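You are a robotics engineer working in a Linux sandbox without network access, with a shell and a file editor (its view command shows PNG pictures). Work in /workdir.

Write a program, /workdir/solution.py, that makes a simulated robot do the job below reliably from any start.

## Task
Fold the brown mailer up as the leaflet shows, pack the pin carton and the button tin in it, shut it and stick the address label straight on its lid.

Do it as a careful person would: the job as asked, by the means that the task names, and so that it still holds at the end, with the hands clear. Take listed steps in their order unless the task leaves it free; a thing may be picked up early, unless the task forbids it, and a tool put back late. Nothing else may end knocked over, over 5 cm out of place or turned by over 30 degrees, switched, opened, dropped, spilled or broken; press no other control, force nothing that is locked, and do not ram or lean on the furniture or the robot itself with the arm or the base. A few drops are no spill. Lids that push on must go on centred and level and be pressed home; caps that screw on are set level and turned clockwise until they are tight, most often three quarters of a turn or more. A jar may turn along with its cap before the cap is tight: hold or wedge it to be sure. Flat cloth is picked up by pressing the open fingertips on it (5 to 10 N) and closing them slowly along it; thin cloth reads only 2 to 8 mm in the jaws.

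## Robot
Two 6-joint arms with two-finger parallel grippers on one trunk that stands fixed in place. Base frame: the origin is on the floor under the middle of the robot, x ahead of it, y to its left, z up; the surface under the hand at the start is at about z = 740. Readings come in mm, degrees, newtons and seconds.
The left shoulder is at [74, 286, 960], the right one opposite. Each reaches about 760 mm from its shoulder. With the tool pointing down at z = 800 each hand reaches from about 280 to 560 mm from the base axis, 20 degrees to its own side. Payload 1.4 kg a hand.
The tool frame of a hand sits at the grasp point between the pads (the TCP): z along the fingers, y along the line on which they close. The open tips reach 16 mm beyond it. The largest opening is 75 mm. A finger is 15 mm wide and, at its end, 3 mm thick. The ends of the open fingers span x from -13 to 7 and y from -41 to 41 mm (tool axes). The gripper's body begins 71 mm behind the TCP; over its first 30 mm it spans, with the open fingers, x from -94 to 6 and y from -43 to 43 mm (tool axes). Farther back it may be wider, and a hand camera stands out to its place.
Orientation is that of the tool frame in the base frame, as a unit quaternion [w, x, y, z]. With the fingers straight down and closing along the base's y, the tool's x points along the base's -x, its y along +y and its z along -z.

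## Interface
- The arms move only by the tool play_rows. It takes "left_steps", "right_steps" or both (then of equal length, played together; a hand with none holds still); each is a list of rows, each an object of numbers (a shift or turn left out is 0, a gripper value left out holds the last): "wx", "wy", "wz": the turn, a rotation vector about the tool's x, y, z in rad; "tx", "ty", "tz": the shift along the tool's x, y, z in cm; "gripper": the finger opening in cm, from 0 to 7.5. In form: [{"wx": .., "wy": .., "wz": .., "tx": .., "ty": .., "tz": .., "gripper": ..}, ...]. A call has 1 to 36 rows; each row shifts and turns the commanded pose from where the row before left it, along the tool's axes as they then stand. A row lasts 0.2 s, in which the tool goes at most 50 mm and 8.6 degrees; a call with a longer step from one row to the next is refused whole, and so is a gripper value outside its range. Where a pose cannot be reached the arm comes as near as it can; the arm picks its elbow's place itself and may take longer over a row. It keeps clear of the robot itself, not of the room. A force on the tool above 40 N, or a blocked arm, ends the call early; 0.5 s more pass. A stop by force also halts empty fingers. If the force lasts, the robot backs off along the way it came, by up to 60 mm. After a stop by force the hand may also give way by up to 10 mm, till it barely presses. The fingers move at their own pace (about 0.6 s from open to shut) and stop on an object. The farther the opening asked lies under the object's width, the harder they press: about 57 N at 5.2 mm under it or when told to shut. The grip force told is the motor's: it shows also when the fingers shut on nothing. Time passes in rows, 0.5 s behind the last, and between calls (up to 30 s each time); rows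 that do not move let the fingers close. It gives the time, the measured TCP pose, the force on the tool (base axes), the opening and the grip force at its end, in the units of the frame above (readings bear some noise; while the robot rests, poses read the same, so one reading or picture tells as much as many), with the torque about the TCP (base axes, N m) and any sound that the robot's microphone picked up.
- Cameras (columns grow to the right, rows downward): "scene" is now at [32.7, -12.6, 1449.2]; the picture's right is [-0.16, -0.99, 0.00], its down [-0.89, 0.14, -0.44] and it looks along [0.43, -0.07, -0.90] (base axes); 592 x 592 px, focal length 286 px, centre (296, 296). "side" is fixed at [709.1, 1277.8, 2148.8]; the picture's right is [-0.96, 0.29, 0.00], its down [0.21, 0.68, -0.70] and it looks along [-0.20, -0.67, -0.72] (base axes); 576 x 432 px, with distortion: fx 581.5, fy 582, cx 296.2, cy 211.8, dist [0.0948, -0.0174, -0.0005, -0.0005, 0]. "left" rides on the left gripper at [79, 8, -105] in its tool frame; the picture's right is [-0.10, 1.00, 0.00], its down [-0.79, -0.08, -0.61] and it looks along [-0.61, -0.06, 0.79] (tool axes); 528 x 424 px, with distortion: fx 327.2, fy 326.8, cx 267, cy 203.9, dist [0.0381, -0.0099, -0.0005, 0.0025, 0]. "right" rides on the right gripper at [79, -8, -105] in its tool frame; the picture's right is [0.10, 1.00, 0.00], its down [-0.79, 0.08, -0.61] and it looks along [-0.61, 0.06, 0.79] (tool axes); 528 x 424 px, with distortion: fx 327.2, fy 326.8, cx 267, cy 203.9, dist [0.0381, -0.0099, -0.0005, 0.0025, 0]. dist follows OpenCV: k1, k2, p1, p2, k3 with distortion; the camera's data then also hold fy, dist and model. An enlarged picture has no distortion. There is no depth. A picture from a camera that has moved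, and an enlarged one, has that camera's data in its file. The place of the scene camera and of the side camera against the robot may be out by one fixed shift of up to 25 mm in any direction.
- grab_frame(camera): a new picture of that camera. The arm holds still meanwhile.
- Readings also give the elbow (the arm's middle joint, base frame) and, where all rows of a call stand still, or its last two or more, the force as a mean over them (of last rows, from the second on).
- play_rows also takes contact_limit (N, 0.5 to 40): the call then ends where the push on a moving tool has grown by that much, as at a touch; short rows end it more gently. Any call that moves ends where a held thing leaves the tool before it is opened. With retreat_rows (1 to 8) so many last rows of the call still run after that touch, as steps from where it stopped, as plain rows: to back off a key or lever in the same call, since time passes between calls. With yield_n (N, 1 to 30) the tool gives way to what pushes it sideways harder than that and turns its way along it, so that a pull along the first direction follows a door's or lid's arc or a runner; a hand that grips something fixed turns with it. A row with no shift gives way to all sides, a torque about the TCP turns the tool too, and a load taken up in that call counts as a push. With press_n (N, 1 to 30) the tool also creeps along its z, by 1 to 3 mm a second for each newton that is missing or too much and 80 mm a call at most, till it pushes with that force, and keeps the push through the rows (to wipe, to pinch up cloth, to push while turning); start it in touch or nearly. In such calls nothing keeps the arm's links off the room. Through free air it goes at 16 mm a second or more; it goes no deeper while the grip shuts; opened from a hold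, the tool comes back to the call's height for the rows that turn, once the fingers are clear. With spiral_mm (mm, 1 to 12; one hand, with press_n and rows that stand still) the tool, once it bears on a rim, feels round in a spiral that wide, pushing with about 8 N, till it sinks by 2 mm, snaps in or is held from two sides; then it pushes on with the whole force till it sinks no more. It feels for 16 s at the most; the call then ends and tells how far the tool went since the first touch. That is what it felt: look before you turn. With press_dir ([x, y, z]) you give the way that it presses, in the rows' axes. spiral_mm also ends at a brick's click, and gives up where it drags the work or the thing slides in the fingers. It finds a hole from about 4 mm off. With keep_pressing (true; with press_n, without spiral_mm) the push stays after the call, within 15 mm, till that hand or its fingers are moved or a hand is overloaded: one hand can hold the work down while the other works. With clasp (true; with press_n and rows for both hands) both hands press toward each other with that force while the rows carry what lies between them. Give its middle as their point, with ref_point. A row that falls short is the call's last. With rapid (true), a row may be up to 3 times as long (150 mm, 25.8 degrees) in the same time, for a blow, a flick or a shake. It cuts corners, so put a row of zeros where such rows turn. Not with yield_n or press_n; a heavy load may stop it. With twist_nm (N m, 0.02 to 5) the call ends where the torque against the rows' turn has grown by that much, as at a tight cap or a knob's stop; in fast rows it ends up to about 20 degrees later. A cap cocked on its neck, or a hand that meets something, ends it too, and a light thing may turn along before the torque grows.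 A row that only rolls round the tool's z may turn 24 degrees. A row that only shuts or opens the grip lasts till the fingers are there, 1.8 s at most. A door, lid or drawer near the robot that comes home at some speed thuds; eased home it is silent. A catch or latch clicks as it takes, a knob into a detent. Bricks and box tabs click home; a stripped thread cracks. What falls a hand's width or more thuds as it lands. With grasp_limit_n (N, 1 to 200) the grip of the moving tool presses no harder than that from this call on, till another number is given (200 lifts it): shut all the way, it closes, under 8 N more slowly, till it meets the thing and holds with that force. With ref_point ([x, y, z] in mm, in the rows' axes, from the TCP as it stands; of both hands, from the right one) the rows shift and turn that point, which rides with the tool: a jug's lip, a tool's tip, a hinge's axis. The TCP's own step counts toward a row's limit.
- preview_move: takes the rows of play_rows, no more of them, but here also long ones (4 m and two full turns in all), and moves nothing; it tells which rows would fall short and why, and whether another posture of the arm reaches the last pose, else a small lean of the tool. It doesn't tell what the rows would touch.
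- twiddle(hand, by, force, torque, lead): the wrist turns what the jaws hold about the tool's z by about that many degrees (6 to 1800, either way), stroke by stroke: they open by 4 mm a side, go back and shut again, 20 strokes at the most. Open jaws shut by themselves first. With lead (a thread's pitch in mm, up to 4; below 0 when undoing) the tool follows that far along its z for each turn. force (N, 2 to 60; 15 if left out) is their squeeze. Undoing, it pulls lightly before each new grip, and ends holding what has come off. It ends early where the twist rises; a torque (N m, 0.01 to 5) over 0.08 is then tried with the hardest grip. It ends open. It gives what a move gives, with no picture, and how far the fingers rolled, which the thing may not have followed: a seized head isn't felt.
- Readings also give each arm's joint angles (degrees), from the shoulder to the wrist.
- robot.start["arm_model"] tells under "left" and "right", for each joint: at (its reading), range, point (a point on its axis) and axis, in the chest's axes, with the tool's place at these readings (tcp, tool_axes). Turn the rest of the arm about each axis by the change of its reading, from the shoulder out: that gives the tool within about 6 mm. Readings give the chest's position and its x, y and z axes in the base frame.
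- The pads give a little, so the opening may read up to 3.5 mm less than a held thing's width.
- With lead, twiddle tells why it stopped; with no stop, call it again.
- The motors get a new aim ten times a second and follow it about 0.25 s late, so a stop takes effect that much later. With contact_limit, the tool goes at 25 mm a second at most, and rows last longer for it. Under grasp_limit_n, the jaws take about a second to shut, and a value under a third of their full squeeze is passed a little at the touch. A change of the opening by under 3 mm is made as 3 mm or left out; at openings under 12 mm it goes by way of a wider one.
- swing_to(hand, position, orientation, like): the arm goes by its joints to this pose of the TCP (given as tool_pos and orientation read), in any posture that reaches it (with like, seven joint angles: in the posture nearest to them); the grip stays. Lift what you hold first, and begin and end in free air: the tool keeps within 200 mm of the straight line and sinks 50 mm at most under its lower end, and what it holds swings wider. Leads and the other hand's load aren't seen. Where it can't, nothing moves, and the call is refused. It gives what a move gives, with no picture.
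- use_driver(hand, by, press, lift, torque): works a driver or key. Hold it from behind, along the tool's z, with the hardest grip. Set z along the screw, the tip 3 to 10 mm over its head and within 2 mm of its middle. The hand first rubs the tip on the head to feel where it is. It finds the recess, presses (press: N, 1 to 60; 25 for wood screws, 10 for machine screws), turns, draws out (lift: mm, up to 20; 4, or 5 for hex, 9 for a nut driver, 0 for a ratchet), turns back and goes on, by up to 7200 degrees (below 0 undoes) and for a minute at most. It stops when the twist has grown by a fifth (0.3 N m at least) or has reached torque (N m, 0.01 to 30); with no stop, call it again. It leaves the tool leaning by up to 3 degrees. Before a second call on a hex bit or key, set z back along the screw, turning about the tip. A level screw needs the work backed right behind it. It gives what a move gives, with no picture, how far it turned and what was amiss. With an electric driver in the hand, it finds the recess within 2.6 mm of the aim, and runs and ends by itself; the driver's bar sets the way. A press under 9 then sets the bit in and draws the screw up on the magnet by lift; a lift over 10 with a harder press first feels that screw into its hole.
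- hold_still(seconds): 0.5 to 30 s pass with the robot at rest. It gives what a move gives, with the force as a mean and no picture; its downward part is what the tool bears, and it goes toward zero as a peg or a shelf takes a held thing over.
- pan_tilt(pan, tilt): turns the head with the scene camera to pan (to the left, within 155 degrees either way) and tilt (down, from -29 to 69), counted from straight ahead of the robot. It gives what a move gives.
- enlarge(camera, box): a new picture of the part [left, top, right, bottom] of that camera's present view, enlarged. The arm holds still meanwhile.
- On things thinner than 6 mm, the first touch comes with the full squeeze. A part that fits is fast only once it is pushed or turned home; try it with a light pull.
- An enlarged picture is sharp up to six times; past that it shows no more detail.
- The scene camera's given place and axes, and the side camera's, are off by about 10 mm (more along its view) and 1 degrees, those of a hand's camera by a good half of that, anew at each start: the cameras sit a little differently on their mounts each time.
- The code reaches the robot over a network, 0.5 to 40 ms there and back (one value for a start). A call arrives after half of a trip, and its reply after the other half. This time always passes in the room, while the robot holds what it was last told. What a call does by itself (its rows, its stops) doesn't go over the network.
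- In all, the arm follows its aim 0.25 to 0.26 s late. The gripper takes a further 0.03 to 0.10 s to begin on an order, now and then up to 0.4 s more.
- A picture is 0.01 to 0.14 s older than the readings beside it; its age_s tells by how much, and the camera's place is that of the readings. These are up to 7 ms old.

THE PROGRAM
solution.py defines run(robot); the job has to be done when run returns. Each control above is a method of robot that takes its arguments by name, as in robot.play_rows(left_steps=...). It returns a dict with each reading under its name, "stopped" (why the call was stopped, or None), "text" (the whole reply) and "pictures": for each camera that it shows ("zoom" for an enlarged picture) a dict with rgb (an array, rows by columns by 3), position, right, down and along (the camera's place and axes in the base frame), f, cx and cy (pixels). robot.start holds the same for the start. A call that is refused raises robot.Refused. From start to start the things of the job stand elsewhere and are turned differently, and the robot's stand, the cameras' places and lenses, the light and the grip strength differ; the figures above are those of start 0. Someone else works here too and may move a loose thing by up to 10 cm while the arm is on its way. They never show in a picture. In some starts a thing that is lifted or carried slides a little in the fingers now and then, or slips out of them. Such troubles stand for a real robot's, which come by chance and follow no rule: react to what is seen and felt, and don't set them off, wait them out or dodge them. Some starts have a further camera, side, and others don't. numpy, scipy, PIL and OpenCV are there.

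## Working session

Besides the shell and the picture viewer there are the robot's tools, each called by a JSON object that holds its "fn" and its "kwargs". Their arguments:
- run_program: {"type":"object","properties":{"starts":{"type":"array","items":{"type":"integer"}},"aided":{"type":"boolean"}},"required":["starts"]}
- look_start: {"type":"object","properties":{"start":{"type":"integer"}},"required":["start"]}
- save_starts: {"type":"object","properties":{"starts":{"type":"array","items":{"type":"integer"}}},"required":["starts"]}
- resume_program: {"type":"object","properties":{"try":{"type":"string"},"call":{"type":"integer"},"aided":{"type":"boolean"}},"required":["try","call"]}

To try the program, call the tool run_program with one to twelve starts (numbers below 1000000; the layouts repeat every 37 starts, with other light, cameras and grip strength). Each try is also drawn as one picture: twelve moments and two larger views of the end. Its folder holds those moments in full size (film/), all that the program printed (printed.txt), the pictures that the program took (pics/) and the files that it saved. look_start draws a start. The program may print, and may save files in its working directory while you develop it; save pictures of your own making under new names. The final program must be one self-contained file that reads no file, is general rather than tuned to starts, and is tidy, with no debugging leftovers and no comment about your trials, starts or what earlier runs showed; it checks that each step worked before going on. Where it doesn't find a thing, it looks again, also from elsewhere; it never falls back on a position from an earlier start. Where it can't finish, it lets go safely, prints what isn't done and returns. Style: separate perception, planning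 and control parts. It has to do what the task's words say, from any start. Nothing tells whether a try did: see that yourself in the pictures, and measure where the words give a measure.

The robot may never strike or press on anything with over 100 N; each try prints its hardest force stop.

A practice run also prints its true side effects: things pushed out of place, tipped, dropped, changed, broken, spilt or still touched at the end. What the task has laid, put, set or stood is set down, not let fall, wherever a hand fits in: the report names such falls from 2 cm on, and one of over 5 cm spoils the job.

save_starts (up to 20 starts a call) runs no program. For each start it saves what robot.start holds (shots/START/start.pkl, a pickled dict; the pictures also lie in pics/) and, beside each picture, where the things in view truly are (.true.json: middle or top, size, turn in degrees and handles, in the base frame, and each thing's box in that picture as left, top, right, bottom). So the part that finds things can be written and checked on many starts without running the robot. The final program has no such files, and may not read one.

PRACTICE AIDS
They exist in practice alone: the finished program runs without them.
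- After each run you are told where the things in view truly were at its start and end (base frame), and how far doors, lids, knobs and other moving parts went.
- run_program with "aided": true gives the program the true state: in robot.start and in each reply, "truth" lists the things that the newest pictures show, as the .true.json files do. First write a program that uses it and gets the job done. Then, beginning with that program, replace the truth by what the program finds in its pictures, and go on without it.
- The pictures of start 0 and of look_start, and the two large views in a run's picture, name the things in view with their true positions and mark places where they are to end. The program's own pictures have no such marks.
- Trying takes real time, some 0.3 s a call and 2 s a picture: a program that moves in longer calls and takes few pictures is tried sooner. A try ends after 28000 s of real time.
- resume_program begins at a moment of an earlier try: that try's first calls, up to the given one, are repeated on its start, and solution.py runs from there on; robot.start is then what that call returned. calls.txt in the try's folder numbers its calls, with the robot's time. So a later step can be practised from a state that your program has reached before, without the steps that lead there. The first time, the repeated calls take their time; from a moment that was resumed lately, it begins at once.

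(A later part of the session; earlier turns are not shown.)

{"fn": "resume_program", "kwargs": {"try": "034_start28", "call": 46, "aided": true}}

```text
start 28: the program ran to its end; ended at 194 s after 45 calls; force stops 0; side effects: none; picture: runs/035_start28/film.png
truly, at the start (base frame, mm): brown mailer middle [403.0, -1.0, 741.0], turned -98.0 degrees; pin carton middle [676.0, 223.0, 748.0], turned -140.0 degrees; brown mailer inside top [406.0, -2.0, 743.0], turned -98.0 degrees; button tin middle [388.0, 336.0, 748.0], turned 18.0 degrees; address label middle [608.0, -337.0, 815.0], turned -78.0 degrees; brown mailer right front ear middle [307.0, -103.0, 741.0], turned to -0.0 degrees (shut 90.0, open 0.0); brown mailer left front ear middle [337.0, 122.0, 741.0], turned to -0.0 degrees (shut 90.0, open 0.0); brown mailer right outer wall middle [386.0, -123.0, 741.0], turned to -0.0 degrees (shut 90.0, open 0.0); brown mailer left wall top middle [423.0, 152.0, 741.0], turned to 0.0 degrees (shut 90.0, open 0.0); brown mailer left inner wall middle [427.0, 184.0, 741.0], turned to 0.0 degrees (shut 90.0, open 0.0); brown mailer left outer wall middle [419.0, 120.0, 741.0], turned to -0.0 degrees (shut 90.0, open 0.0); brown mailer right wall top middle [382.0, -155.0, 741.0], turned to 0.0 degrees (shut 90.0, open 0.0); brown mailer front wall middle [321.0, 10.0, 741.0], turned to -0.0 degrees (shut 90.0, open 0.0); brown mailer right inner wall middle [378.0, -186.0, 741.0], turned to 0.0 degrees (shut 90.0, open 0.0); brown mailer right back ear middle [468.0, -125.0, 741.0], turned to 0.0 degrees (shut 90.0, open 0.0); brown mailer left back ear middle [498.0, 101.0, 741.0], turned to 0.0 degrees (shut 90.0, open 0.0)
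truly, at the end (base frame, mm): brown mailer middle [402.0, -5.0, 741.0], turned -101.0 degrees; pin carton middle [676.0, 223.0, 748.0], turned -140.0 degrees; brown mailer inside top [406.0, -6.0, 743.0], turned -101.0 degrees; button tin middle [388.0, 336.0, 748.0], turned 18.0 degrees; address label middle [608.0, -337.0, 815.0], turned -78.0 degrees; brown mailer right back ear middle [460.0, -133.0, 742.0], turned to 0.9 degrees (shut 90.0, open 0.0); brown mailer right outer wall middle [378.0, -125.0, 741.0], turned to -0.0 degrees (shut 90.0, open 0.0); brown mailer right lid wing middle [544.0, -139.0, 742.0], turned to 0.3 degrees (shut 90.0, open 0.0); brown mailer right wall top middle [372.0, -157.0, 742.0], turned to 0.1 degrees (shut 90.0, open 0.0); brown mailer back wall middle [484.0, -22.0, 742.0], turned to 0.3 degrees (shut 90.0, open 0.0); brown mailer right inner wall middle [366.0, -188.0, 742.0], turned to -0.0 degrees (shut 90.0, open 0.0); brown mailer lid middle [564.0, -38.0, 742.0], turned to -0.4 degrees (shut 90.0, open 0.0); brown mailer right front ear middle [303.0, -101.0, 755.0], turned to -0.0 degrees (shut 90.0, open 0.0); brown mailer front wall middle [325.0, 10.0, 755.0], turned to 28.9 degrees (shut 90.0, open 0.0); brown mailer tuck flap middle [640.0, -53.0, 742.0], turned to -0.0 degrees (shut 90.0, open 0.0); brown mailer left back ear middle [505.0, 90.0, 742.0], turned to 0.0 degrees (shut 90.0, open 0.0)
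truly, parts that move: brown mailer right front ear turns from 90 (shut) to 0 (open) degrees: -0 at the start, -0 to -0 on the way, -0 at the end; brown mailer left front ear turns from 90 (shut) to 0 (open) degrees: -0 at the start, -0 to -0 on the way, 0 at the end; brown mailer right outer wall turns from 90 (shut) to 0 (open) degrees: -0 at the start, -0 to 0.1 on the way, -0 at the end; brown mailer left wall top turns from 90 (shut) to 0 (open) degrees: 0 at the start, 0 to 0 on the way, -0 at the end; brown mailer left inner wall turns from 90 (shut) to 0 (open) degrees: 0 at the start, 0 to 0 on the way, 0 at the end; brown mailer left outer wall turns from 90 (shut) to 0 (open) degrees: -0 at the start, -0 to 0.2 on the way, 0.1 at the end; brown mailer right wall top turns from 90 (shut) to 0 (open) degrees: 0 at the start, 0 to 0.1 on the way, 0.1 at the end; brown mailer front wall turns from 90 (shut) to 0 (open) degrees: -0 at the start, -0 to 64.5 on the way, 28.9 at the end
12 6 109
 [108.9  -4.8   7.1][109.   60.5   4.8] F[ 2. -2.  1.] w65/0 front=29
 [109.5  -5.2   0.5][109.6  60.   -2.1] F[-4.  3. 15.] w65/0 front=29
 [109.8  -4.6   0.3][109.8  55.7  -2.3] F[-5.  4. 10.] w60/6 front=29
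 [110.8  -4.7  -0.4][110.9  55.6   4. ] F[-4.  3. 16.] w60/5 beR=7 back=6 front=29
 [112.3  -4.5   0.2][113.3  39.1   7.5] F[-1. -4. 13.] w44/1 front=29
 [112.8  -4.6   0.2][113.3  34.7  12.6] F[-4. -2. 16.] w41/0 front=29
 [112.9  -5.6   1.1][113.   30.7  20.6] F[-1. -3. 12.] w41/0 front=29
12 12 109
 [109.6  -6.5   6.1][109.7  58.2   3.2] F[-0. -1. -2.] w65/0 front=29
 [110.   -6.4   0.1][110.1  58.2  -2.9] F[-5.  4. 14.] w65/0 front=29
 [108.7  -5.6  -0.1][108.7  53.7  -2.6] F[-5.  5. 11.] w59/9 front=29
 [110.3  -5.4  -0.5][110.4  53.6   3.7] F[-4.  3. 16.] w59/8 beR=6 back=7 front=29
 [111.   -0.5   0. ][110.9  44.2   8.2] F[ 0. -3. 13.] w46/0 front=29
 [111.    0.    0.2][110.6  40.5  13.5] F[-4. -3. 17.] w43/0 front=29
 [111.2   0.4   0.4][110.4  37.8  20.8] F[-3. -5. 15.] w43/0 front=29
12 12 100
 [99.7 -5.2  7.6][99.6 60.   5. ] F[-1.  0.  2.] w65/0 front=29
 [101.3  -7.    0.3][101.2  58.3  -2.7] F[-1. -1. 14.] w65/0 front=29
 [101.5  -6.9   0.1][101.4  55.5  -2.7] F[-1.  2. 11.] w62/10 front=29
 [102.7  -6.6  -0.7][102.6  55.2   4. ] F[-4.  4. 17.] w62/8 back=8 front=29
 [102.9  -1.4   0.1][102.9  49.    9. ] F[-3.  1. 15.] w51/0 front=29
 [104.6  -2.4   0.1][105.   37.8  12.8] F[-4. -2. 16.] w42/0 front=29
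 [104.1  -3.2   0.6][104.2  34.   20.5] F[-3. -4. 15.] w42/0 front=29
real 84 cpu 1
```

```bash
cd /workdir && ls -la . src dev exp && cat mk.sh && wc -l src/*.py dev/*.py
```

```text
.:
total 116
drwxr-xr-x 11 agent agent  4096 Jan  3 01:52 .
drwxr-xr-x 22 root  root   4096 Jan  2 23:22 ..
drwxr-xr-x  2 agent agent  4096 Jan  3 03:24 __pycache__
drwxr-xr-x  2 agent agent  4096 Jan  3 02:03 dev
drwxr-xr-x  2 agent agent  4096 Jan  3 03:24 exp
-rwxr-xr-x  1 agent agent   150 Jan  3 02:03 mk.sh
drwxr-xr-x  4 agent agent  4096 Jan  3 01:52 old
drwxr-xr-x  2 agent agent  4096 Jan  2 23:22 pics
drwxr-xr-x 40 agent agent  4096 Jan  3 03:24 runs
drwxr-xr-x 42 agent agent  4096 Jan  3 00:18 shots
-rw-r--r--  1 agent agent 66218 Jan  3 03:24 solution.py
drwxr-xr-x  2 agent agent  4096 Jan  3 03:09 src
drwxr-xr-x  3 agent agent  4096 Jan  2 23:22 start0

dev:
total 28
drwxr-xr-x  2 agent agent 4096 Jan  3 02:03 .
drwxr-xr-x 11 agent agent 4096 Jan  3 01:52 ..
-rw-r--r--  1 agent agent 3290 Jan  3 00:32 flat.py
-rw-r--r--  1 agent agent 6546 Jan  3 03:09 h.py
-rw-r--r--  1 agent agent 2087 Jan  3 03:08 lib.py
-rw-r--r--  1 agent agent  840 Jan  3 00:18 mont.py

exp:
total 24
drwxr-xr-x  2 agent agent 4096 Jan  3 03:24 .
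drwxr-xr-x 11 agent agent 4096 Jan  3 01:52 ..
-rw-r--r--  1 agent agent  205 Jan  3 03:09 t1.py
-rw-r--r--  1 agent agent  780 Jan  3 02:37 t2.py
-rw-r--r--  1 agent agent 1849 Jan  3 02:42 t3.py
-rw-r--r--  1 agent agent 1244 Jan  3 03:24 t4.py

src:
total 68
drwxr-xr-x  2 agent agent  4096 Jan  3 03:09 .
drwxr-xr-x 11 agent agent  4096 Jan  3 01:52 ..
-rw-r--r--  1 agent agent 11579 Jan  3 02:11 a_geom.py
-rw-r--r--  1 agent agent  4359 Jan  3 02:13 b_model.py
-rw-r--r--  1 agent agent 15141 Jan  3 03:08 d_plan.py
-rw-r--r--  1 agent agent  8974 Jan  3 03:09 e_strokes.py
-rw-r--r--  1 agent agent  8173 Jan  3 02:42 f_control.py
-rw-r--r--  1 agent agent  4092 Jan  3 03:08 g_job.py
#!/bin/bash
# mk.sh exp/file [run call]
cd /workdir; cat src/*.py dev/h.py ${2:+runs/$2/ck$3.txt} $1 > solution.py; python3 -m py_compile solution.py
  283 src/a_geom.py
  100 src/b_model.py
  287 src/d_plan.py
  155 src/e_strokes.py
  146 src/f_control.py
   97 src/g_job.py
   47 dev/flat.py
   96 dev/h.py
   35 dev/lib.py
   15 dev/mont.py
 1261 total
```

```bash
cd /workdir && cat src/a_geom.py src/b_model.py
```

```text
from collections import namedtuple
from functools import cached_property
from itertools import groupby, product

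import cv2
import numpy as np
from scipy.ndimage import map_coordinates
from scipy.optimize import least_squares
from scipy.sparse import coo_matrix
from scipy.sparse.csgraph import dijkstra
from scipy.spatial.transform import Rotation

HANDS = ("left", "right")
EX, EY, EZ = np.eye(3)


class Trouble(Exception):
    """A step could not be done."""


# =========================================================================== geometry

def rot(vector):
    """Rotation matrices of rotation vectors (rad)."""
    vector = np.asarray(vector, float)
    if vector.ndim == 1:
        return cv2.Rodrigues(vector)[0]
    return Rotation.from_rotvec(vector.reshape(-1, 3)).as_matrix().reshape(vector.shape + (3,))


def rotvec(matrix):
    return Rotation.from_matrix(matrix[:3, :3]).as_rotvec()


def turn(axis, degrees):
    return rot(np.radians(degrees)[..., None] * np.asarray(axis, float))


def frame(position=(0, 0, 0), rotation=np.eye(3)):
    T = np.zeros(np.broadcast_shapes(np.shape(position)[:-1], np.shape(rotation)[:-2]) + (4, 4))
    T[..., :3, :3], T[..., :3, 3], T[..., 3, 3] = rotation, position, 1
    return T


def small_frame(six):
    """Frame of a rotation vector followed by a shift."""
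    return frame(six[3:], rot(six[:3]))


def level_frame(place, z):
    """Frames of places (x, y, yaw) at a height."""
    place = np.asarray(place, float)
    return frame(place * [1, 1, 0] + z * EZ, turn(EZ, place[..., 2]))


def inverse(T):
    return frame(-T[:3, :3].T @ T[:3, 3], T[:3, :3].T)


def apply(T, points):
    return np.asarray(points, float) @ T[:3, :3].T + T[:3, 3]


def about(point, axis, degrees):
    """Frame that turns about a line."""
    R = turn(axis, degrees)
    return frame(point - R @ point, R)


def norm(v):
    return np.linalg.norm(v, axis=-1)


def unit(v):
    return v / np.maximum(norm(v)[..., None], 1e-12)


def sind(degrees):
    return np.sin(np.radians(degrees))


def cosd(degrees):
    return np.cos(np.radians(degrees))


def bearing(v):
    return np.degrees(np.arctan2(v[..., 1], v[..., 0]))


def wrap(degrees, period=360):
    return (degrees + period / 2) % period - period / 2


def gap(A, B):
    """Distance (mm) and angle (degrees) between frames."""
    cosine = ((A[..., :3, :3] * B[..., :3, :3]).sum((-1, -2)) - 1) / 2
    return norm(A[..., :3, 3] - B[..., :3, 3]), np.degrees(np.arccos(np.clip(cosine, -1, 1)))


def blend(A, B, share):
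    share = np.asarray(share)[..., None]
    step = rotvec(A[:3, :3].T @ B[:3, :3])
    return frame(A[:3, 3] + share * (B[:3, 3] - A[:3, 3]), A[:3, :3] @ rot(step * share))


def between(A, B, mm, degrees):
    """Frames that lead from A to B in steps no longer than given."""
    far, angle = gap(A, B)
    count = int(max(1, np.ceil(far / mm), np.ceil(angle / degrees)))
    return blend(A, B, np.arange(1, count + 1) / count)


def rectangle(length, width):
    return np.array([[1, -1, 0], [1, 1, 0], [-1, 1, 0], [-1, -1, 0]]) * [length / 2, width / 2, 0]


def along_outline(outline, spacing, trim=0):
    """Points along an anticlockwise outline, and the outward normal at each."""
    points, normals = [], []
    for a, b in zip(outline, np.roll(outline, -1, 0)):
        length = norm(b - a)
        count = int(np.ceil((length - 2 * trim) / spacing))
        for i in range(count):
            points.append(a + unit(b - a) * (trim + (i + 0.5) * (length - 2 * trim) / count))
            normals.append(np.cross(unit(b - a), EZ))
    return np.array(points), np.array(normals)


class Prism:
    """A convex anticlockwise outline with a thickness, placed by a frame at its middle plane."""

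    def __init__(self, T, outline, thickness):
        self.T, self.outline, self.thickness = T, outline, thickness
        sides = unit(np.roll(outline, -1, 0) - outline)
        self.normals = np.c_[sides[:, 1], -sides[:, 0]] @ T[:3, :2].T
        self.limits = (self.normals * apply(T, outline)).sum(1)

    def distance(self, points):
        beside = (points @ self.normals.T - self.limits).max(-1)
        above = np.abs((points - self.T[:3, 3]) @ self.T[:3, 2]) - self.thickness / 2
        return np.hypot(np.maximum(beside, 0), np.maximum(above, 0)) + np.minimum(np.maximum(beside, above), 0)


# =========================================================================== the robot

JOINTS = [0, 1, 3, 4, 5, 6]
LOW, HIGH = np.radians([[-148, -88, 2, -88, 2, -118], [173, 118, 175, 88, 178, 118]])
SHOULDER = np.array([60, -300, 960.0])
UPPER_ARM, FOREARM, CRANK = 264.0, np.hypot(245, 60), np.arctan2(60, 245)
BEAM = Prism(frame([40, 0, 819]), rectangle(244, 800), 86)
TIP = np.array([0, 0, 16.0])


def attitude(heading, pitch=0, roll=0):
    """Tool rotation: fingers down with the body towards heading, tipped forward, rolled about the heading."""
    return turn(EZ, heading) @ turn(EX, roll) @ turn(EY, -pitch) @ np.diag([-1.0, 1, -1])


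def tool_at(point, rotation, tip=TIP):
    """Tool frame that puts a point of the tool at a point."""
    return frame(point - rotation @ tip, rotation)


def tool_frame(reply, hand):
    w, x, y, z = reply[hand + "_orientation"]
    return frame(reply[hand + "_tool_pos"], Rotation.from_quat([x, y, z, w]).as_matrix())


def linkage(q, side):
    """Tool frames of joint angles, and a point on and the direction of each joint's axis."""
    q1, q2, q3, q4, q5, q6 = np.moveaxis(q, -1, 0)[..., None]
    out, across = np.cos(q1) * EX + np.sin(q1) * EY, np.cos(q1) * EY - np.sin(q1) * EX

    def leaning(angle):
        return np.cos(angle) * EZ + np.sin(angle) * out

    shoulder = SHOULDER + 20 * out
    elbow = shoulder + UPPER_ARM * leaning(q2)
    cuff = elbow + FOREARM * leaning(q2 + q3 - CRANK)
    ahead, below = leaning(q2 + q3 + q4), leaning(q2 + q3 + q4 + np.pi / 2)
    wrist = cuff + 74 * ahead
    z = np.sin(q5) * ahead + np.cos(q5) * across
    x = np.cos(q6) * below + np.sin(q6) * np.cross(z, below)
    mirror = np.array([1, -side, 1.0])
    T = frame((wrist + 166.3 * z + 44 * x) * mirror,
              np.stack([x * mirror, np.cross(z * mirror, x * mirror), z * mirror], -1))
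    points = np.stack([SHOULDER + 0 * out, shoulder, elbow, cuff, wrist - 39.5 * below, wrist + 35.3 * z], -2)
    axes = np.stack([EZ + 0 * out, across, across, across, below, z], -2)
    return T, points * mirror, axes * mirror * -side


def joint_angles(T, side):
    """Joint angles of tool frames, and how many degrees they keep from the arm's limits."""
    mirror = np.array([1, -side, 1.0])
    x, z = T[..., :3, 0] * mirror, T[..., :3, 2] * mirror
    wrist = T[..., :3, 3] * mirror - 166.3 * z - 44 * x - SHOULDER
    q1 = np.arctan2(wrist[..., 1], wrist[..., 0])
    c, s = np.cos(q1), np.sin(q1)
    dip = np.arctan2(-z[..., 2], z[..., 0] * c + z[..., 1] * s)
    q5 = np.arccos(np.clip(z[..., 1] * c - z[..., 0] * s, -1, 1))
    below = -np.stack([np.sin(dip) * c, np.sin(dip) * s, np.cos(dip)], -1)
    q6 = np.arctan2((np.cross(z, below) * x).sum(-1), (below * x).sum(-1))
    out, up = norm(wrist[..., :2]) - 20 - 74 * np.cos(dip), wrist[..., 2] + 74 * np.sin(dip)
    bend = np.arccos(np.clip((out ** 2 + up ** 2 - UPPER_ARM ** 2 - FOREARM ** 2) / (2 * UPPER_ARM * FOREARM), -1, 1))
    q2 = np.arctan2(out, up) - np.arctan2(FOREARM * np.sin(bend), UPPER_ARM + FOREARM * np.cos(bend))
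    q = np.stack([q1, q2, bend + CRANK, dip - q2 - bend - CRANK + np.pi / 2, q5, q6], -1)
    return q, np.degrees(np.minimum(np.minimum(q - LOW, HIGH - q).min(-1), bend - 0.3))


class Arm:
    """One arm: where its tool truly is for given joint readings, as far as that has been measured."""

    PLAY = np.radians([0.09, 0.07, 0.02, 0.03, 0.08, 0.08])
    FLEX = np.radians([0, 0.081, -0.022, 0.313, 0.176, 0])
    WRIST_PLAY = np.radians([0, 0, 0, 0.15, 0, 0])
    GAIN = np.radians([0.12, -0.28, 0.07, 0.1, -0.21, 0.03])
    MIDDLE = np.radians([40, 35, 75, 60, 90, 0])
    LEAN = about(1000 * EZ, EY, -0.8)
    WEIGHTS = np.triu(np.ones((6, 5)), -1) * np.array([1.47, 0.98, 0.47, 0.4, 0.7]) * 9.81e-3

    # Balls (x, y, z, radius) in the tool frame that stand for one shut finger and for the rest of the hand.
    FINGER = np.array([(x, radius, z, radius) for z, radius, back, count in
                       ((14, 2, -6, 2), (4, 3, -14, 3), (-7, 4, -23, 3), (-20, 6.5, -33, 3), (-36, 10, -45, 3),
                        (-56, 14, -58, 3)) for x in np.linspace(back, 7 - radius, count)])
    PALM = np.array([(x, y, -86, 16) for x in (-80, -56, -32, -8) for y in (-29, 0, 29)]
                    + [(-44, 0, -125, 36), (15, 0, -122, 12), (45, 0, -118, 12), (84, 0, -112, 25)], float)
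    RADII = np.r_[FINGER[:, 3].repeat(2), PALM[:, 3], 36, 36, 50, 40, 40, 40, 45]
    BEHIND_FINGERS, WHOLE = slice(2 * len(FINGER), None), slice(None)

    def __init__(self, start, hand):
        self.hand = hand
        self.side = 1 if hand == "left" else -1
        self.shoulder = SHOULDER * [1, -self.side, 1]
        self.offsets, self.mount_error, self.shift = np.zeros(6), np.zeros(6), np.zeros(3)
        self.q = joint_angles(tool_frame(start, hand), self.side)[0]
        self.aim = self.q.copy()
        self.way = np.zeros(6)
        self.opening = start[hand + "_gripper_width"]

    def strain(self, q):
        """How far the joints lie from their readings through the gears' error and the arm's weight."""
        T, points, axes = linkage(q, self.side)
        hand = (T @ [-40, 0, -90, 1])[..., None, :3]
        centres = np.concatenate([(points[..., 1:4, :] + points[..., 2:5, :]) / 2, points[..., 5:, :], hand], -2)
        levers = self.WEIGHTS @ centres - self.WEIGHTS.sum(1)[:, None] * points
        load = levers[..., 0] * axes[..., 1] - levers[..., 1] * axes[..., 0]
        return self.FLEX * load + self.WRIST_PLAY * np.tanh(load / 0.05) + self.GAIN * (q - self.MIDDLE)

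    def pose_at(self, q, way=0):
        true = q + self.strain(q) - self.PLAY * way + self.offsets
        return frame(self.shift) @ self.LEAN @ linkage(true, self.side)[0]

    @property
    def pose(self):
        return self.pose_at(self.q, self.way)

    @property
    def aimed(self):
        return self.pose_at(self.aim)

    def reach(self, goals, exact=True):
        """Joint readings at which the tool is truly at the goals, and the degrees left to the arm's limits."""
        q = joint_angles(inverse(frame(self.shift) @ self.LEAN) @ goals, self.side)[0]
        straight = q[..., 2] - CRANK - 0.3
        q = q - self.offsets
        if exact:
            q = q - self.strain(q)
        return q, np.degrees(np.minimum(np.minimum(q - LOW, HIGH - q).min(-1), straight))

    @classmethod
    def hand_balls(cls, T, opening):
        finger = cls.FINGER[:, :3] + np.broadcast_to(opening, len(T))[:, None, None] / 2 * EY
        palm = np.broadcast_to(cls.PALM[:, :3], (len(T), len(cls.PALM), 3))
        fingers = np.stack([finger, finger * [1, -1, 1]], 2).reshape(len(T), -1, 3)
        return np.concatenate([fingers, palm], 1) @ T[:, :3, :3].transpose(0, 2, 1) + T[:, None, :3, 3]

    def balls(self, q, opening):
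        """Centres of the balls of RADII for rows of joint readings."""
        T, points, axes = linkage(np.atleast_2d(q) + self.offsets, self.side)
        elbow, cuff, motor = points[:, 2], points[:, 3], points[:, 4]
        links = [motor + 39.5 * axes[:, 4], motor] + [cuff + (elbow - cuff) * i / 4 for i in range(5)]
        balls = np.concatenate([self.hand_balls(T, opening), np.stack(links, 1)], 1)
        return apply(frame(self.shift) @ self.LEAN, balls)


# =========================================================================== the things of the job

TABLE = 740.0
CARD = 2.8


def mirrored(half):
    return half + [(-x, y) for x, y in reversed(half)]


def blank_panels():
    """The flat blank, x to its right and y to its back: name -> (parent, point on the crease, outward, outline)."""
    panels = {
        "base": (None, (0, 0), (0, 1), mirrored([(93.3, -54), (93.3, 54)])),
        "front": ("base", (0, -54), (0, -1),
                  mirrored([(3, -101), (8, -104), (11, -111.6), (89.9, -111.6), (89.9, -54)])),
        "back": ("base", (0, 54), (0, 1), mirrored([(89.9, 54), (89.9, 112)])),
        "lid": ("back", (0, 112), (0, 1), mirrored([(82.3, 112), (82.3, 216.6)])),
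        "tuck": ("lid", (0, 216.6), (0, 1),
                 mirrored([(77.5, 216.6), (77.5, 247), (75.7, 256), (70.5, 263.5), (63, 267.5), (55, 268.7)])),
    }
    ear = [(89.9, 57.6), (137, 57.6), (140.3, 61), (140.3, 95), (115, 108.7), (89.9, 110.2)]
    for letter, s in (("R", 1), ("L", -1)):
        sided = {
            "outer": ("base", (93.3, 0), [(93.3, -55.6), (151.2, -55.6), (151.2, 55.6), (93.3, 55.6)]),
            "top": ("outer" + letter, (151.2, 0), [(151.2, -51.5), (158.1, -51.3), (158.1, 51.3), (151.2, 51.5)]),
            "inner": ("top" + letter, (158.1, 0), [(158.1, -51.3), (215.2, -49), (215.2, 49), (158.1, 51.3)]),
            "back_ear": ("back", (89.9, 83), ear),
            "front_ear": ("front", (89.9, -83), [(x, -y) for x, y in reversed(ear)]),
            "wing": ("lid", (82.3, 164), [(82.3, 115.5), (92, 117.1), (100, 121.1), (108, 127.3), (118, 138.6),
                                          (131.4, 158), (131.4, 193.3), (82.3, 210.6)]),
        }
        for name, (parent, (x, y), outline) in sided.items():
            panels[name + letter] = (parent, (s * x, y), (s, 0), [(s * a, b) for a, b in outline][::s])
    return {name: (parent, np.r_[point, 0.0], np.r_[outward, 0.0], np.c_[outline, np.zeros(len(outline))])
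            for name, (parent, point, outward, outline) in panels.items()}


PANELS = blank_panels()
HULLS = {name: outline[cv2.convexHull(outline[:, :2].astype(np.float32), returnPoints=False).ravel()]
         for name, (_, _, _, outline) in PANELS.items()}


def hanging_on(name):
    """A panel and all that turn with it."""
    return [name] + [each for child in PANELS if PANELS[child][0] == name for each in hanging_on(child)]


def side_panels(letter):
    return [name + letter for name in ("outer", "top", "inner", "front_ear", "back_ear")]


class Mailer:
    """Where the mailer's base lies (x, y, yaw) and how far each crease is folded (degrees)."""

    def __init__(self, place, **folds):
        self.place = np.array(place, float)
        self.folds = {**dict.fromkeys(PANELS, 0.0), **folds}
        self.base = level_frame(self.place, TABLE + CARD / 2)
        self.known = {"base": np.eye(4)}

    def __getitem__(self, name):
        return self.folds[name]

    def but(self, place=None, **folds):
        return Mailer(self.place if place is None else place, **{**self.folds, **folds})

    def folded(self, name):
        """Frame that takes a panel's points from the flat blank to where they are against the base."""
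        if name not in self.known:
            parent, point, outward, _ = PANELS[name]
            self.known[name] = self.folded(parent) @ about(point, [outward[1], -outward[0], 0], self[name])
        return self.known[name]

    def crease(self, name):
        """Frame on a panel's crease, against the base: x along it, y where the panel lies unfolded, z inward."""
        parent, point, outward, _ = PANELS[name]
        return self.folded(parent) @ frame(point, np.c_[[outward[1], -outward[0], 0], outward, EZ])

    @cached_property
    def solids(self):
        return [Prism(self.folded(name), HULLS[name], CARD) for name in PANELS]

    def lies_flat(self, name):
        return np.abs(apply(self.folded(name), HULLS[name])[:, 2]).max() < 8


class World:
    """What is known of the table and of the things on it."""

    def __init__(self):
        self.mailer = None
        self.things = {}
        self.edge = np.array([1, 0, -330.0])

    def on_table(self, points):
        """How far points lie behind the table's near edge."""
        return points[..., :2] @ self.edge[:2] + self.edge[2]
```

```bash
cd /workdir && cat src/d_plan.py
```

```text
# =========================================================================== planning: room and reach

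Step = namedtuple("Step", "pose opening pace wait squeeze press exact shape", defaults=(15, 0, 200, 0, False, None))
Step.__doc__ = """A tool pose, reached at pace (mm a row) and kept for wait (s); shape is the mailer as it then is."""
Plan = namedtuple("Plan", "arm stroke helper hold")


class Stroke:
    """What one hand does, against the mailer's base: it comes to the first step, works, and leaves."""

    def __init__(self, work, leave, footing=(), touches=(), merit=0):
        self.work, self.leave, self.touches, self.merit = work, leave, touches, merit
        self.steps = work + leave
        self.footing = np.reshape(footing, (-1, 3))
        self.poses = np.array([step.pose for step in self.steps])
        self.openings = np.array([step.opening for step in self.steps], float)

    def room(self, balls, mailer):
        """Least room between an arm's balls at each step and those panels that they are not to touch."""
        shapes, least = [step.shape or mailer for step in self.steps], 500
        for shape in set(shapes):
            rows = balls[[each is shape for each in shapes]]
            spared = [solid for name, solid in zip(PANELS, shape.solids)
                      if name not in self.touches and not shape.lies_flat(name)]
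            least = min(least, clearance(rows, shape.solids, Arm.BEHIND_FINGERS).min(), clearance(rows, spared).min())
        return least


def roomy(strokes, mailer):
    """Those strokes in which the hand keeps clear of the mailer; more room is a merit."""
    kept = []
    for stroke in strokes:
        room = stroke.room(Arm.hand_balls(stroke.poses, stroke.openings), mailer)
        if room >= 2:
            stroke.merit += 2 * min(room, 12)
            kept.append(stroke)
    return kept


def clearance(balls, solids, part=Arm.WHOLE):
    """For each row of an arm's balls, the room between them and the nearest solid."""
    room = np.full(len(balls), 500.0)
    for solid in solids:
        room = np.minimum(room, (solid.distance(balls[:, part]) - Arm.RADII[:balls.shape[1]][part]).min(1))
    return room


def apart(balls, others):
    """For each row of an arm's balls, the room between them and the other arm."""
    squares = (balls ** 2).sum(-1)[..., None] + (others ** 2).sum(-1) - 2 * balls @ others.T
    return (np.sqrt(np.abs(squares)) - Arm.RADII[:, None] - Arm.RADII).min((1, 2))


def height(balls, part):
    return (balls[:, part, 2] - Arm.RADII[part]).min(1) - TABLE


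def sweep(arm, start, end, mm=40, degrees=7):
    """Rows of a straight move in joint space."""
    T = linkage(np.linspace(start, end, 21), arm.side)[0]
    far, angle = gap(T[:-1], T[1:])
    count = int(max(1, np.ceil(20 * max(far.max() / mm, angle.max() / degrees))))
    return np.linspace(start, end, count + 1)[1:]


class Planner:
    """Chooses hands, strokes, ways through free air, and places for the mailer."""

    HANDY = np.array([430, 0, -90])  # the place of the mailer that suits both hands best

    def __init__(self, world, arms):
        self.world, self.arms = world, arms
        self.random = np.random.default_rng(0)

    def other(self, arm):
        return next(each for each in self.arms if each is not arm)

    def room(self, balls, spare=()):
        """Room of an arm's balls from the robot's body and the things beside the mailer."""
        things = [solid for name, solid in self.world.things.items() if name not in spare]
        return clearance(balls, things + [BEAM])

    def path(self, arm, goal, opening, load=None):
        """Rows that take an arm through free air to the joint readings goal; load holds points of what it carries."""
        other, mailer = self.other(arm), self.world.mailer
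        others = other.balls(other.aim, other.opening)[0]

        def room(rows):
            balls = arm.balls(rows, opening)
            rooms = [self.room(balls), apart(balls, others) - 10, height(balls, Arm.WHOLE)]
            if mailer:
                rooms.append(clearance(apply(inverse(mailer.base), balls), mailer.solids))
            if load is not None:
                carried = np.array([apply(T, load) for T in arm.pose_at(rows)])
                rooms += [solid.distance(apply(inverse(mailer.base), carried)).min(1) for solid in mailer.solids]
                rooms += [solid.distance(carried).min(1) for solid in self.world.things.values()]
            return np.min(rooms, 0), balls[:, 0]

        ends, tips = room(np.array([arm.aim, goal]))

        def free(a, b):
            rows = sweep(arm, a, b, 15, 5)
            left, tip = room(rows)
            needed = np.minimum(22, (ends - 3 + 0.1 * norm(tip[:, None] - tips)).min(1))
            return (left >= needed).all()

        if free(arm.aim, goal):
            return sweep(arm, arm.aim, goal)
        nodes = np.vstack([arm.aim, goal, self.stations(arm, goal)])
        lengths = norm((nodes[:, None] - nodes) * [3, 3, 3, 1.5, 1.5, 1]) + 0.2
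        checked = set()
        for _ in range(1500):
            cost, before = dijkstra(lengths, indices=1, return_predecessors=True)
            if not np.isfinite(cost[0]):
                break
            route = [0]
            while route[-1] != 1:
                route.append(before[route[-1]])
            for a, b in zip(route, route[1:]):
                if (a, b) not in checked and not free(nodes[a], nodes[b]):
                    lengths[a, b] = lengths[b, a] = 0
                    break
                checked.add((a, b))
            else:
                return np.vstack([sweep(arm, nodes[a], nodes[b]) for a, b in zip(route, route[1:])])
        raise Trouble(f"no free way for the {arm.hand} arm")

    def stations(self, arm, goal):
        """Postures by way of which an arm may go to goal."""
        ends = arm.pose_at(np.array([arm.aim, goal]))
        poses = [frame(up * EZ) @ T @ frame(-back * EZ) for T in ends
                 for up, back in ((40, 0), (100, 0), (180, 0), (0, 50), (0, 110), (70, 70))]
        for share in self.random.uniform(0, 1, 50):
            T = arm.pose_at(arm.aim + share * (goal - arm.aim))
            poses.append(frame(self.random.uniform([-130, -150, 0], [100, 150, 220])) @ T)
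        rows, slack = arm.reach(np.array(poses))
        return np.vstack([rows[slack > 3], self.parked(arm)])

    @staticmethod
    def parked(arm):
        return arm.reach(frame([250, 440 * arm.side, 1010], attitude(15 * arm.side)))[0]

    @staticmethod
    def slack(arm, stroke, bases):
        """Degrees that an arm keeps from its limits in a stroke, for each frame of the mailer's base."""
        rows, slack = arm.reach(bases[:, None] @ stroke.poses, exact=False)
        jumps = np.abs(np.diff(rows, axis=1)).max((1, 2)) > 1.3
        return np.where(jumps, -1, slack.min(1))

    def try_stroke(self, arm, stroke, base, margin, spare=()):
        """The arm's balls through a stroke, or None if it would run into something."""
        if (self.world.on_table(apply(base, stroke.footing)) < 8 + margin).any():
            return None
        balls = arm.balls(arm.reach(base @ stroke.poses, exact=False)[0], stroke.openings)
        if self.room(balls, spare).min() < 6 + margin or height(balls, Arm.BEHIND_FINGERS).min() < 3:
            return None
        return balls if stroke.room(apply(inverse(base), balls), self.world.mailer) >= 1 else None

    def choose(self, strokes, holds, bases, margin=0, spare=(), arms=None):
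        """The first of the bases at which one of the strokes can be done, and the best plan for it there."""
        def ranked(options):
            pairs = list(product(arms or self.arms, options))
            slack = np.array([self.slack(arm, stroke, bases) for arm, stroke in pairs]).reshape(-1, len(bases))
            merit = np.array([stroke.merit for _, stroke in pairs])[:, None]
            return pairs, np.where(slack > 2.5 + margin / 4, np.minimum(slack, 20) + merit, -np.inf)

        def fitting(pairs, scores, base):
            for i in np.argsort(-scores)[:np.isfinite(scores).sum()]:
                balls = self.try_stroke(*pairs[i], base, margin, spare)
                if balls is not None:
                    yield (*pairs[i], balls)

        pairs, scores = ranked(strokes)
        indices = np.flatnonzero(np.isfinite(scores).any(0))
        bases, scores = bases[indices], scores[:, indices]
        helping, help_scores = ranked(holds) if holds and len(bases) else (None, None)
        for k, base in enumerate(bases):
            helpers = None
            for arm, stroke, balls in fitting(pairs, scores[:, k], base):
                if not holds:
                    return indices[k], Plan(arm, stroke, None, None)
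                if helpers is None:
                    helpers = list(fitting(helping, help_scores[:, k], base))
                for helper, hold, others in helpers:
                    if helper is not arm and apart(balls, others[len(hold.work) - 1]).min() > 25 + margin / 2:
                        return indices[k], Plan(arm, stroke, helper, hold)
        return None, None

    def here(self, strokes, holds=(), **options):
        return self.choose(strokes, holds, self.world.mailer.base[None], **options)[1]

    def slides(self, turning):
        """Places to which the mailer can be slid, what it costs to get there, and the place before each."""
        mailer = self.world.mailer
        x, y, yaw = mailer.place
        axes = [np.r_[np.arange(x, 240, -20)[:0:-1], np.arange(x, max(600, x + 1), 20)],
                np.r_[np.arange(y, -320, -20)[:0:-1], np.arange(y, max(380, y + 1), 20)], 
                yaw + np.arange(0, 360 if turning else 1, 10)]
        places = np.stack(np.meshgrid(*axes, indexing="ij"), -1)
        index = np.arange(places.size // 3).reshape(places.shape[:3])
        places = places.reshape(-1, 3)
        start = norm(places - mailer.place).argmin()

        cell, corner = 4, np.array([-100, -800, 0])
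        floor = np.stack(np.meshgrid(np.arange(300), np.arange(400), 0, indexing="ij"), -1)[:, :, 0] * cell + corner
        floor = floor + (TABLE + 5) * EZ
        free = np.min([solid.distance(floor) for solid in self.world.things.values()] + [norm(floor[..., :2]) - 60], 0)
        rim = np.vstack([apply(mailer.folded(name), np.vstack([hull, along_outline(hull, 30, 10)[0]]))
                         for name, hull in HULLS.items()])
        turned = rim @ turn(EZ, axes[2]).transpose(0, 2, 1)
        spots = (places[::len(axes[2]), None, None, :2] + turned[..., :2]).reshape(len(places), -1, 2)
        cells = np.clip(np.round((spots - corner[:2]) / cell).astype(int), 0, [299, 399])
        room = free[cells[..., 0], cells[..., 1]].min(1)
        room = np.minimum(room, np.where(rim[:, 2] > 25, spots[..., 0] - 165, 500).min(1))
        support = np.minimum(self.world.on_table(places), self.world.on_table(spots.mean(1))) - 35
        room = np.minimum(room, support)
        toll = 1 + (np.maximum(30 - room, 0) / 8) ** 2 + 20 * np.maximum(4 - room, 0)

        sources, targets, costs = [], [], []
        for dx, dy, dyaw in product((-1, 0, 1), (-1, 0, 1), (-1, 0, 1) if turning else [0]):
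            a = index[max(0, -dx):len(axes[0]) - max(0, dx), max(0, -dy):len(axes[1]) - max(0, dy)].ravel()
            b = np.roll(index, (-dx, -dy, -dyaw), (0, 1, 2)).ravel()[a]
            sources.append(a), targets.append(b)
            costs.append(norm(np.array([20 * dx, 20 * dy, 20 * dyaw])) * (toll[a] + toll[b]) / 2)
        graph = coo_matrix((np.concatenate(costs), (np.concatenate(sources), np.concatenate(targets))))
        cost, before = dijkstra(graph.tocsr(), indices=start, return_predecessors=True)
        corners = level_frame(places, 0)[:, :2] @ np.c_[HULLS["base"], np.ones(4)].T
        steady = self.world.on_table(corners.transpose(0, 2, 1)).min(1) > 0
        return places, np.where(steady & (room > 10), cost, np.inf), before

    def route(self, strokes, holds=(), turning=False):
        """Places through which the mailer is slid to where one of the strokes can be done."""
        places, cost, before = self.slides(turning)
        cost = cost + 2 * np.hypot(norm(places[:, :2] - self.HANDY[:2]), 2 * wrap(places[:, 2] - self.HANDY[2]))
        order = np.argsort(cost)[:np.isfinite(cost).sum()]
        for margin in (16, 6):
            for first in range(0, len(order), 200):
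                chunk = order[first:first + 200]
                found, _ = self.choose(strokes, holds, level_frame(places[chunk], TABLE + CARD / 2), margin)
                if found is not None:
                    nodes = [chunk[found]]
                    while before[nodes[-1]] >= 0:
                        nodes.append(before[nodes[-1]])
                    route = places[nodes[::-1]]
                    route[:, 2] = np.unwrap(route[:, 2], period=360)
                    route[1:-1] = (route[:-2] + 2 * route[1:-1] + route[2:]) / 4
                    return route
        return None

    def drag(self, route, grips):
        """The plan by which one hand slides the mailer as far as it can along a route, and where that ends."""
        if route is None:
            return None
        bases = level_frame(route, TABLE + CARD / 2)
        best, longest = None, 2
        for arm, grip in product(self.arms, grips):
            carry = Stroke(grip.work[-1:], grip.leave, grip.footing, grip.touches)
            slack = np.minimum(self.slack(arm, carry, bases), self.slack(arm, grip, bases[:1]))
            count = np.r_[slack > 3, False].argmin()
            if count + 1 <= longest or self.try_stroke(arm, grip, bases[0], 0) is None:
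                continue
            count = next((i for i in range(1, count) if self.try_stroke(arm, carry, bases[i], 0) is None), count)
            score = count + (min(slack[:count].min(), 20) + grip.merit + 50) / 200
            if score > longest:
                best, longest = (arm, grip, count), score
        if best is None:
            return None
        arm, grip, count = best
        holding = grip.work[-1]._replace(pace=10, wait=0, press=min(grip.work[-1].press, 4))
        moves = frame((0 if holding.press else 1.5) * EZ) @ inverse(bases[0]) @ bases[1:count]
        work = grip.work + [holding._replace(pose=move @ holding.pose) for move in moves]
        work[-1] = work[-1]._replace(exact=bool(holding.press))
        leave = [step._replace(pose=moves[-1] @ step.pose) for step in grip.leave]
        return Plan(arm, Stroke(work, leave), None, None), route[count - 1]

    def shift(self, strokes, holds):
        """A drag that takes the mailer towards where one of the strokes can be done.

        Pressing fingertips can slide the mailer but not turn it; for that it is taken by a wall.
        """
        grips, pushes = handles(self.world.mailer), presses(self.world.mailer)
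        if not grips:
            return self.drag(self.route(strokes, holds), pushes)
        route = self.route(strokes, holds, turning=True)
        return None if route is None else self.drag(route, grips) or self.drag(self.route(grips), pushes)
```

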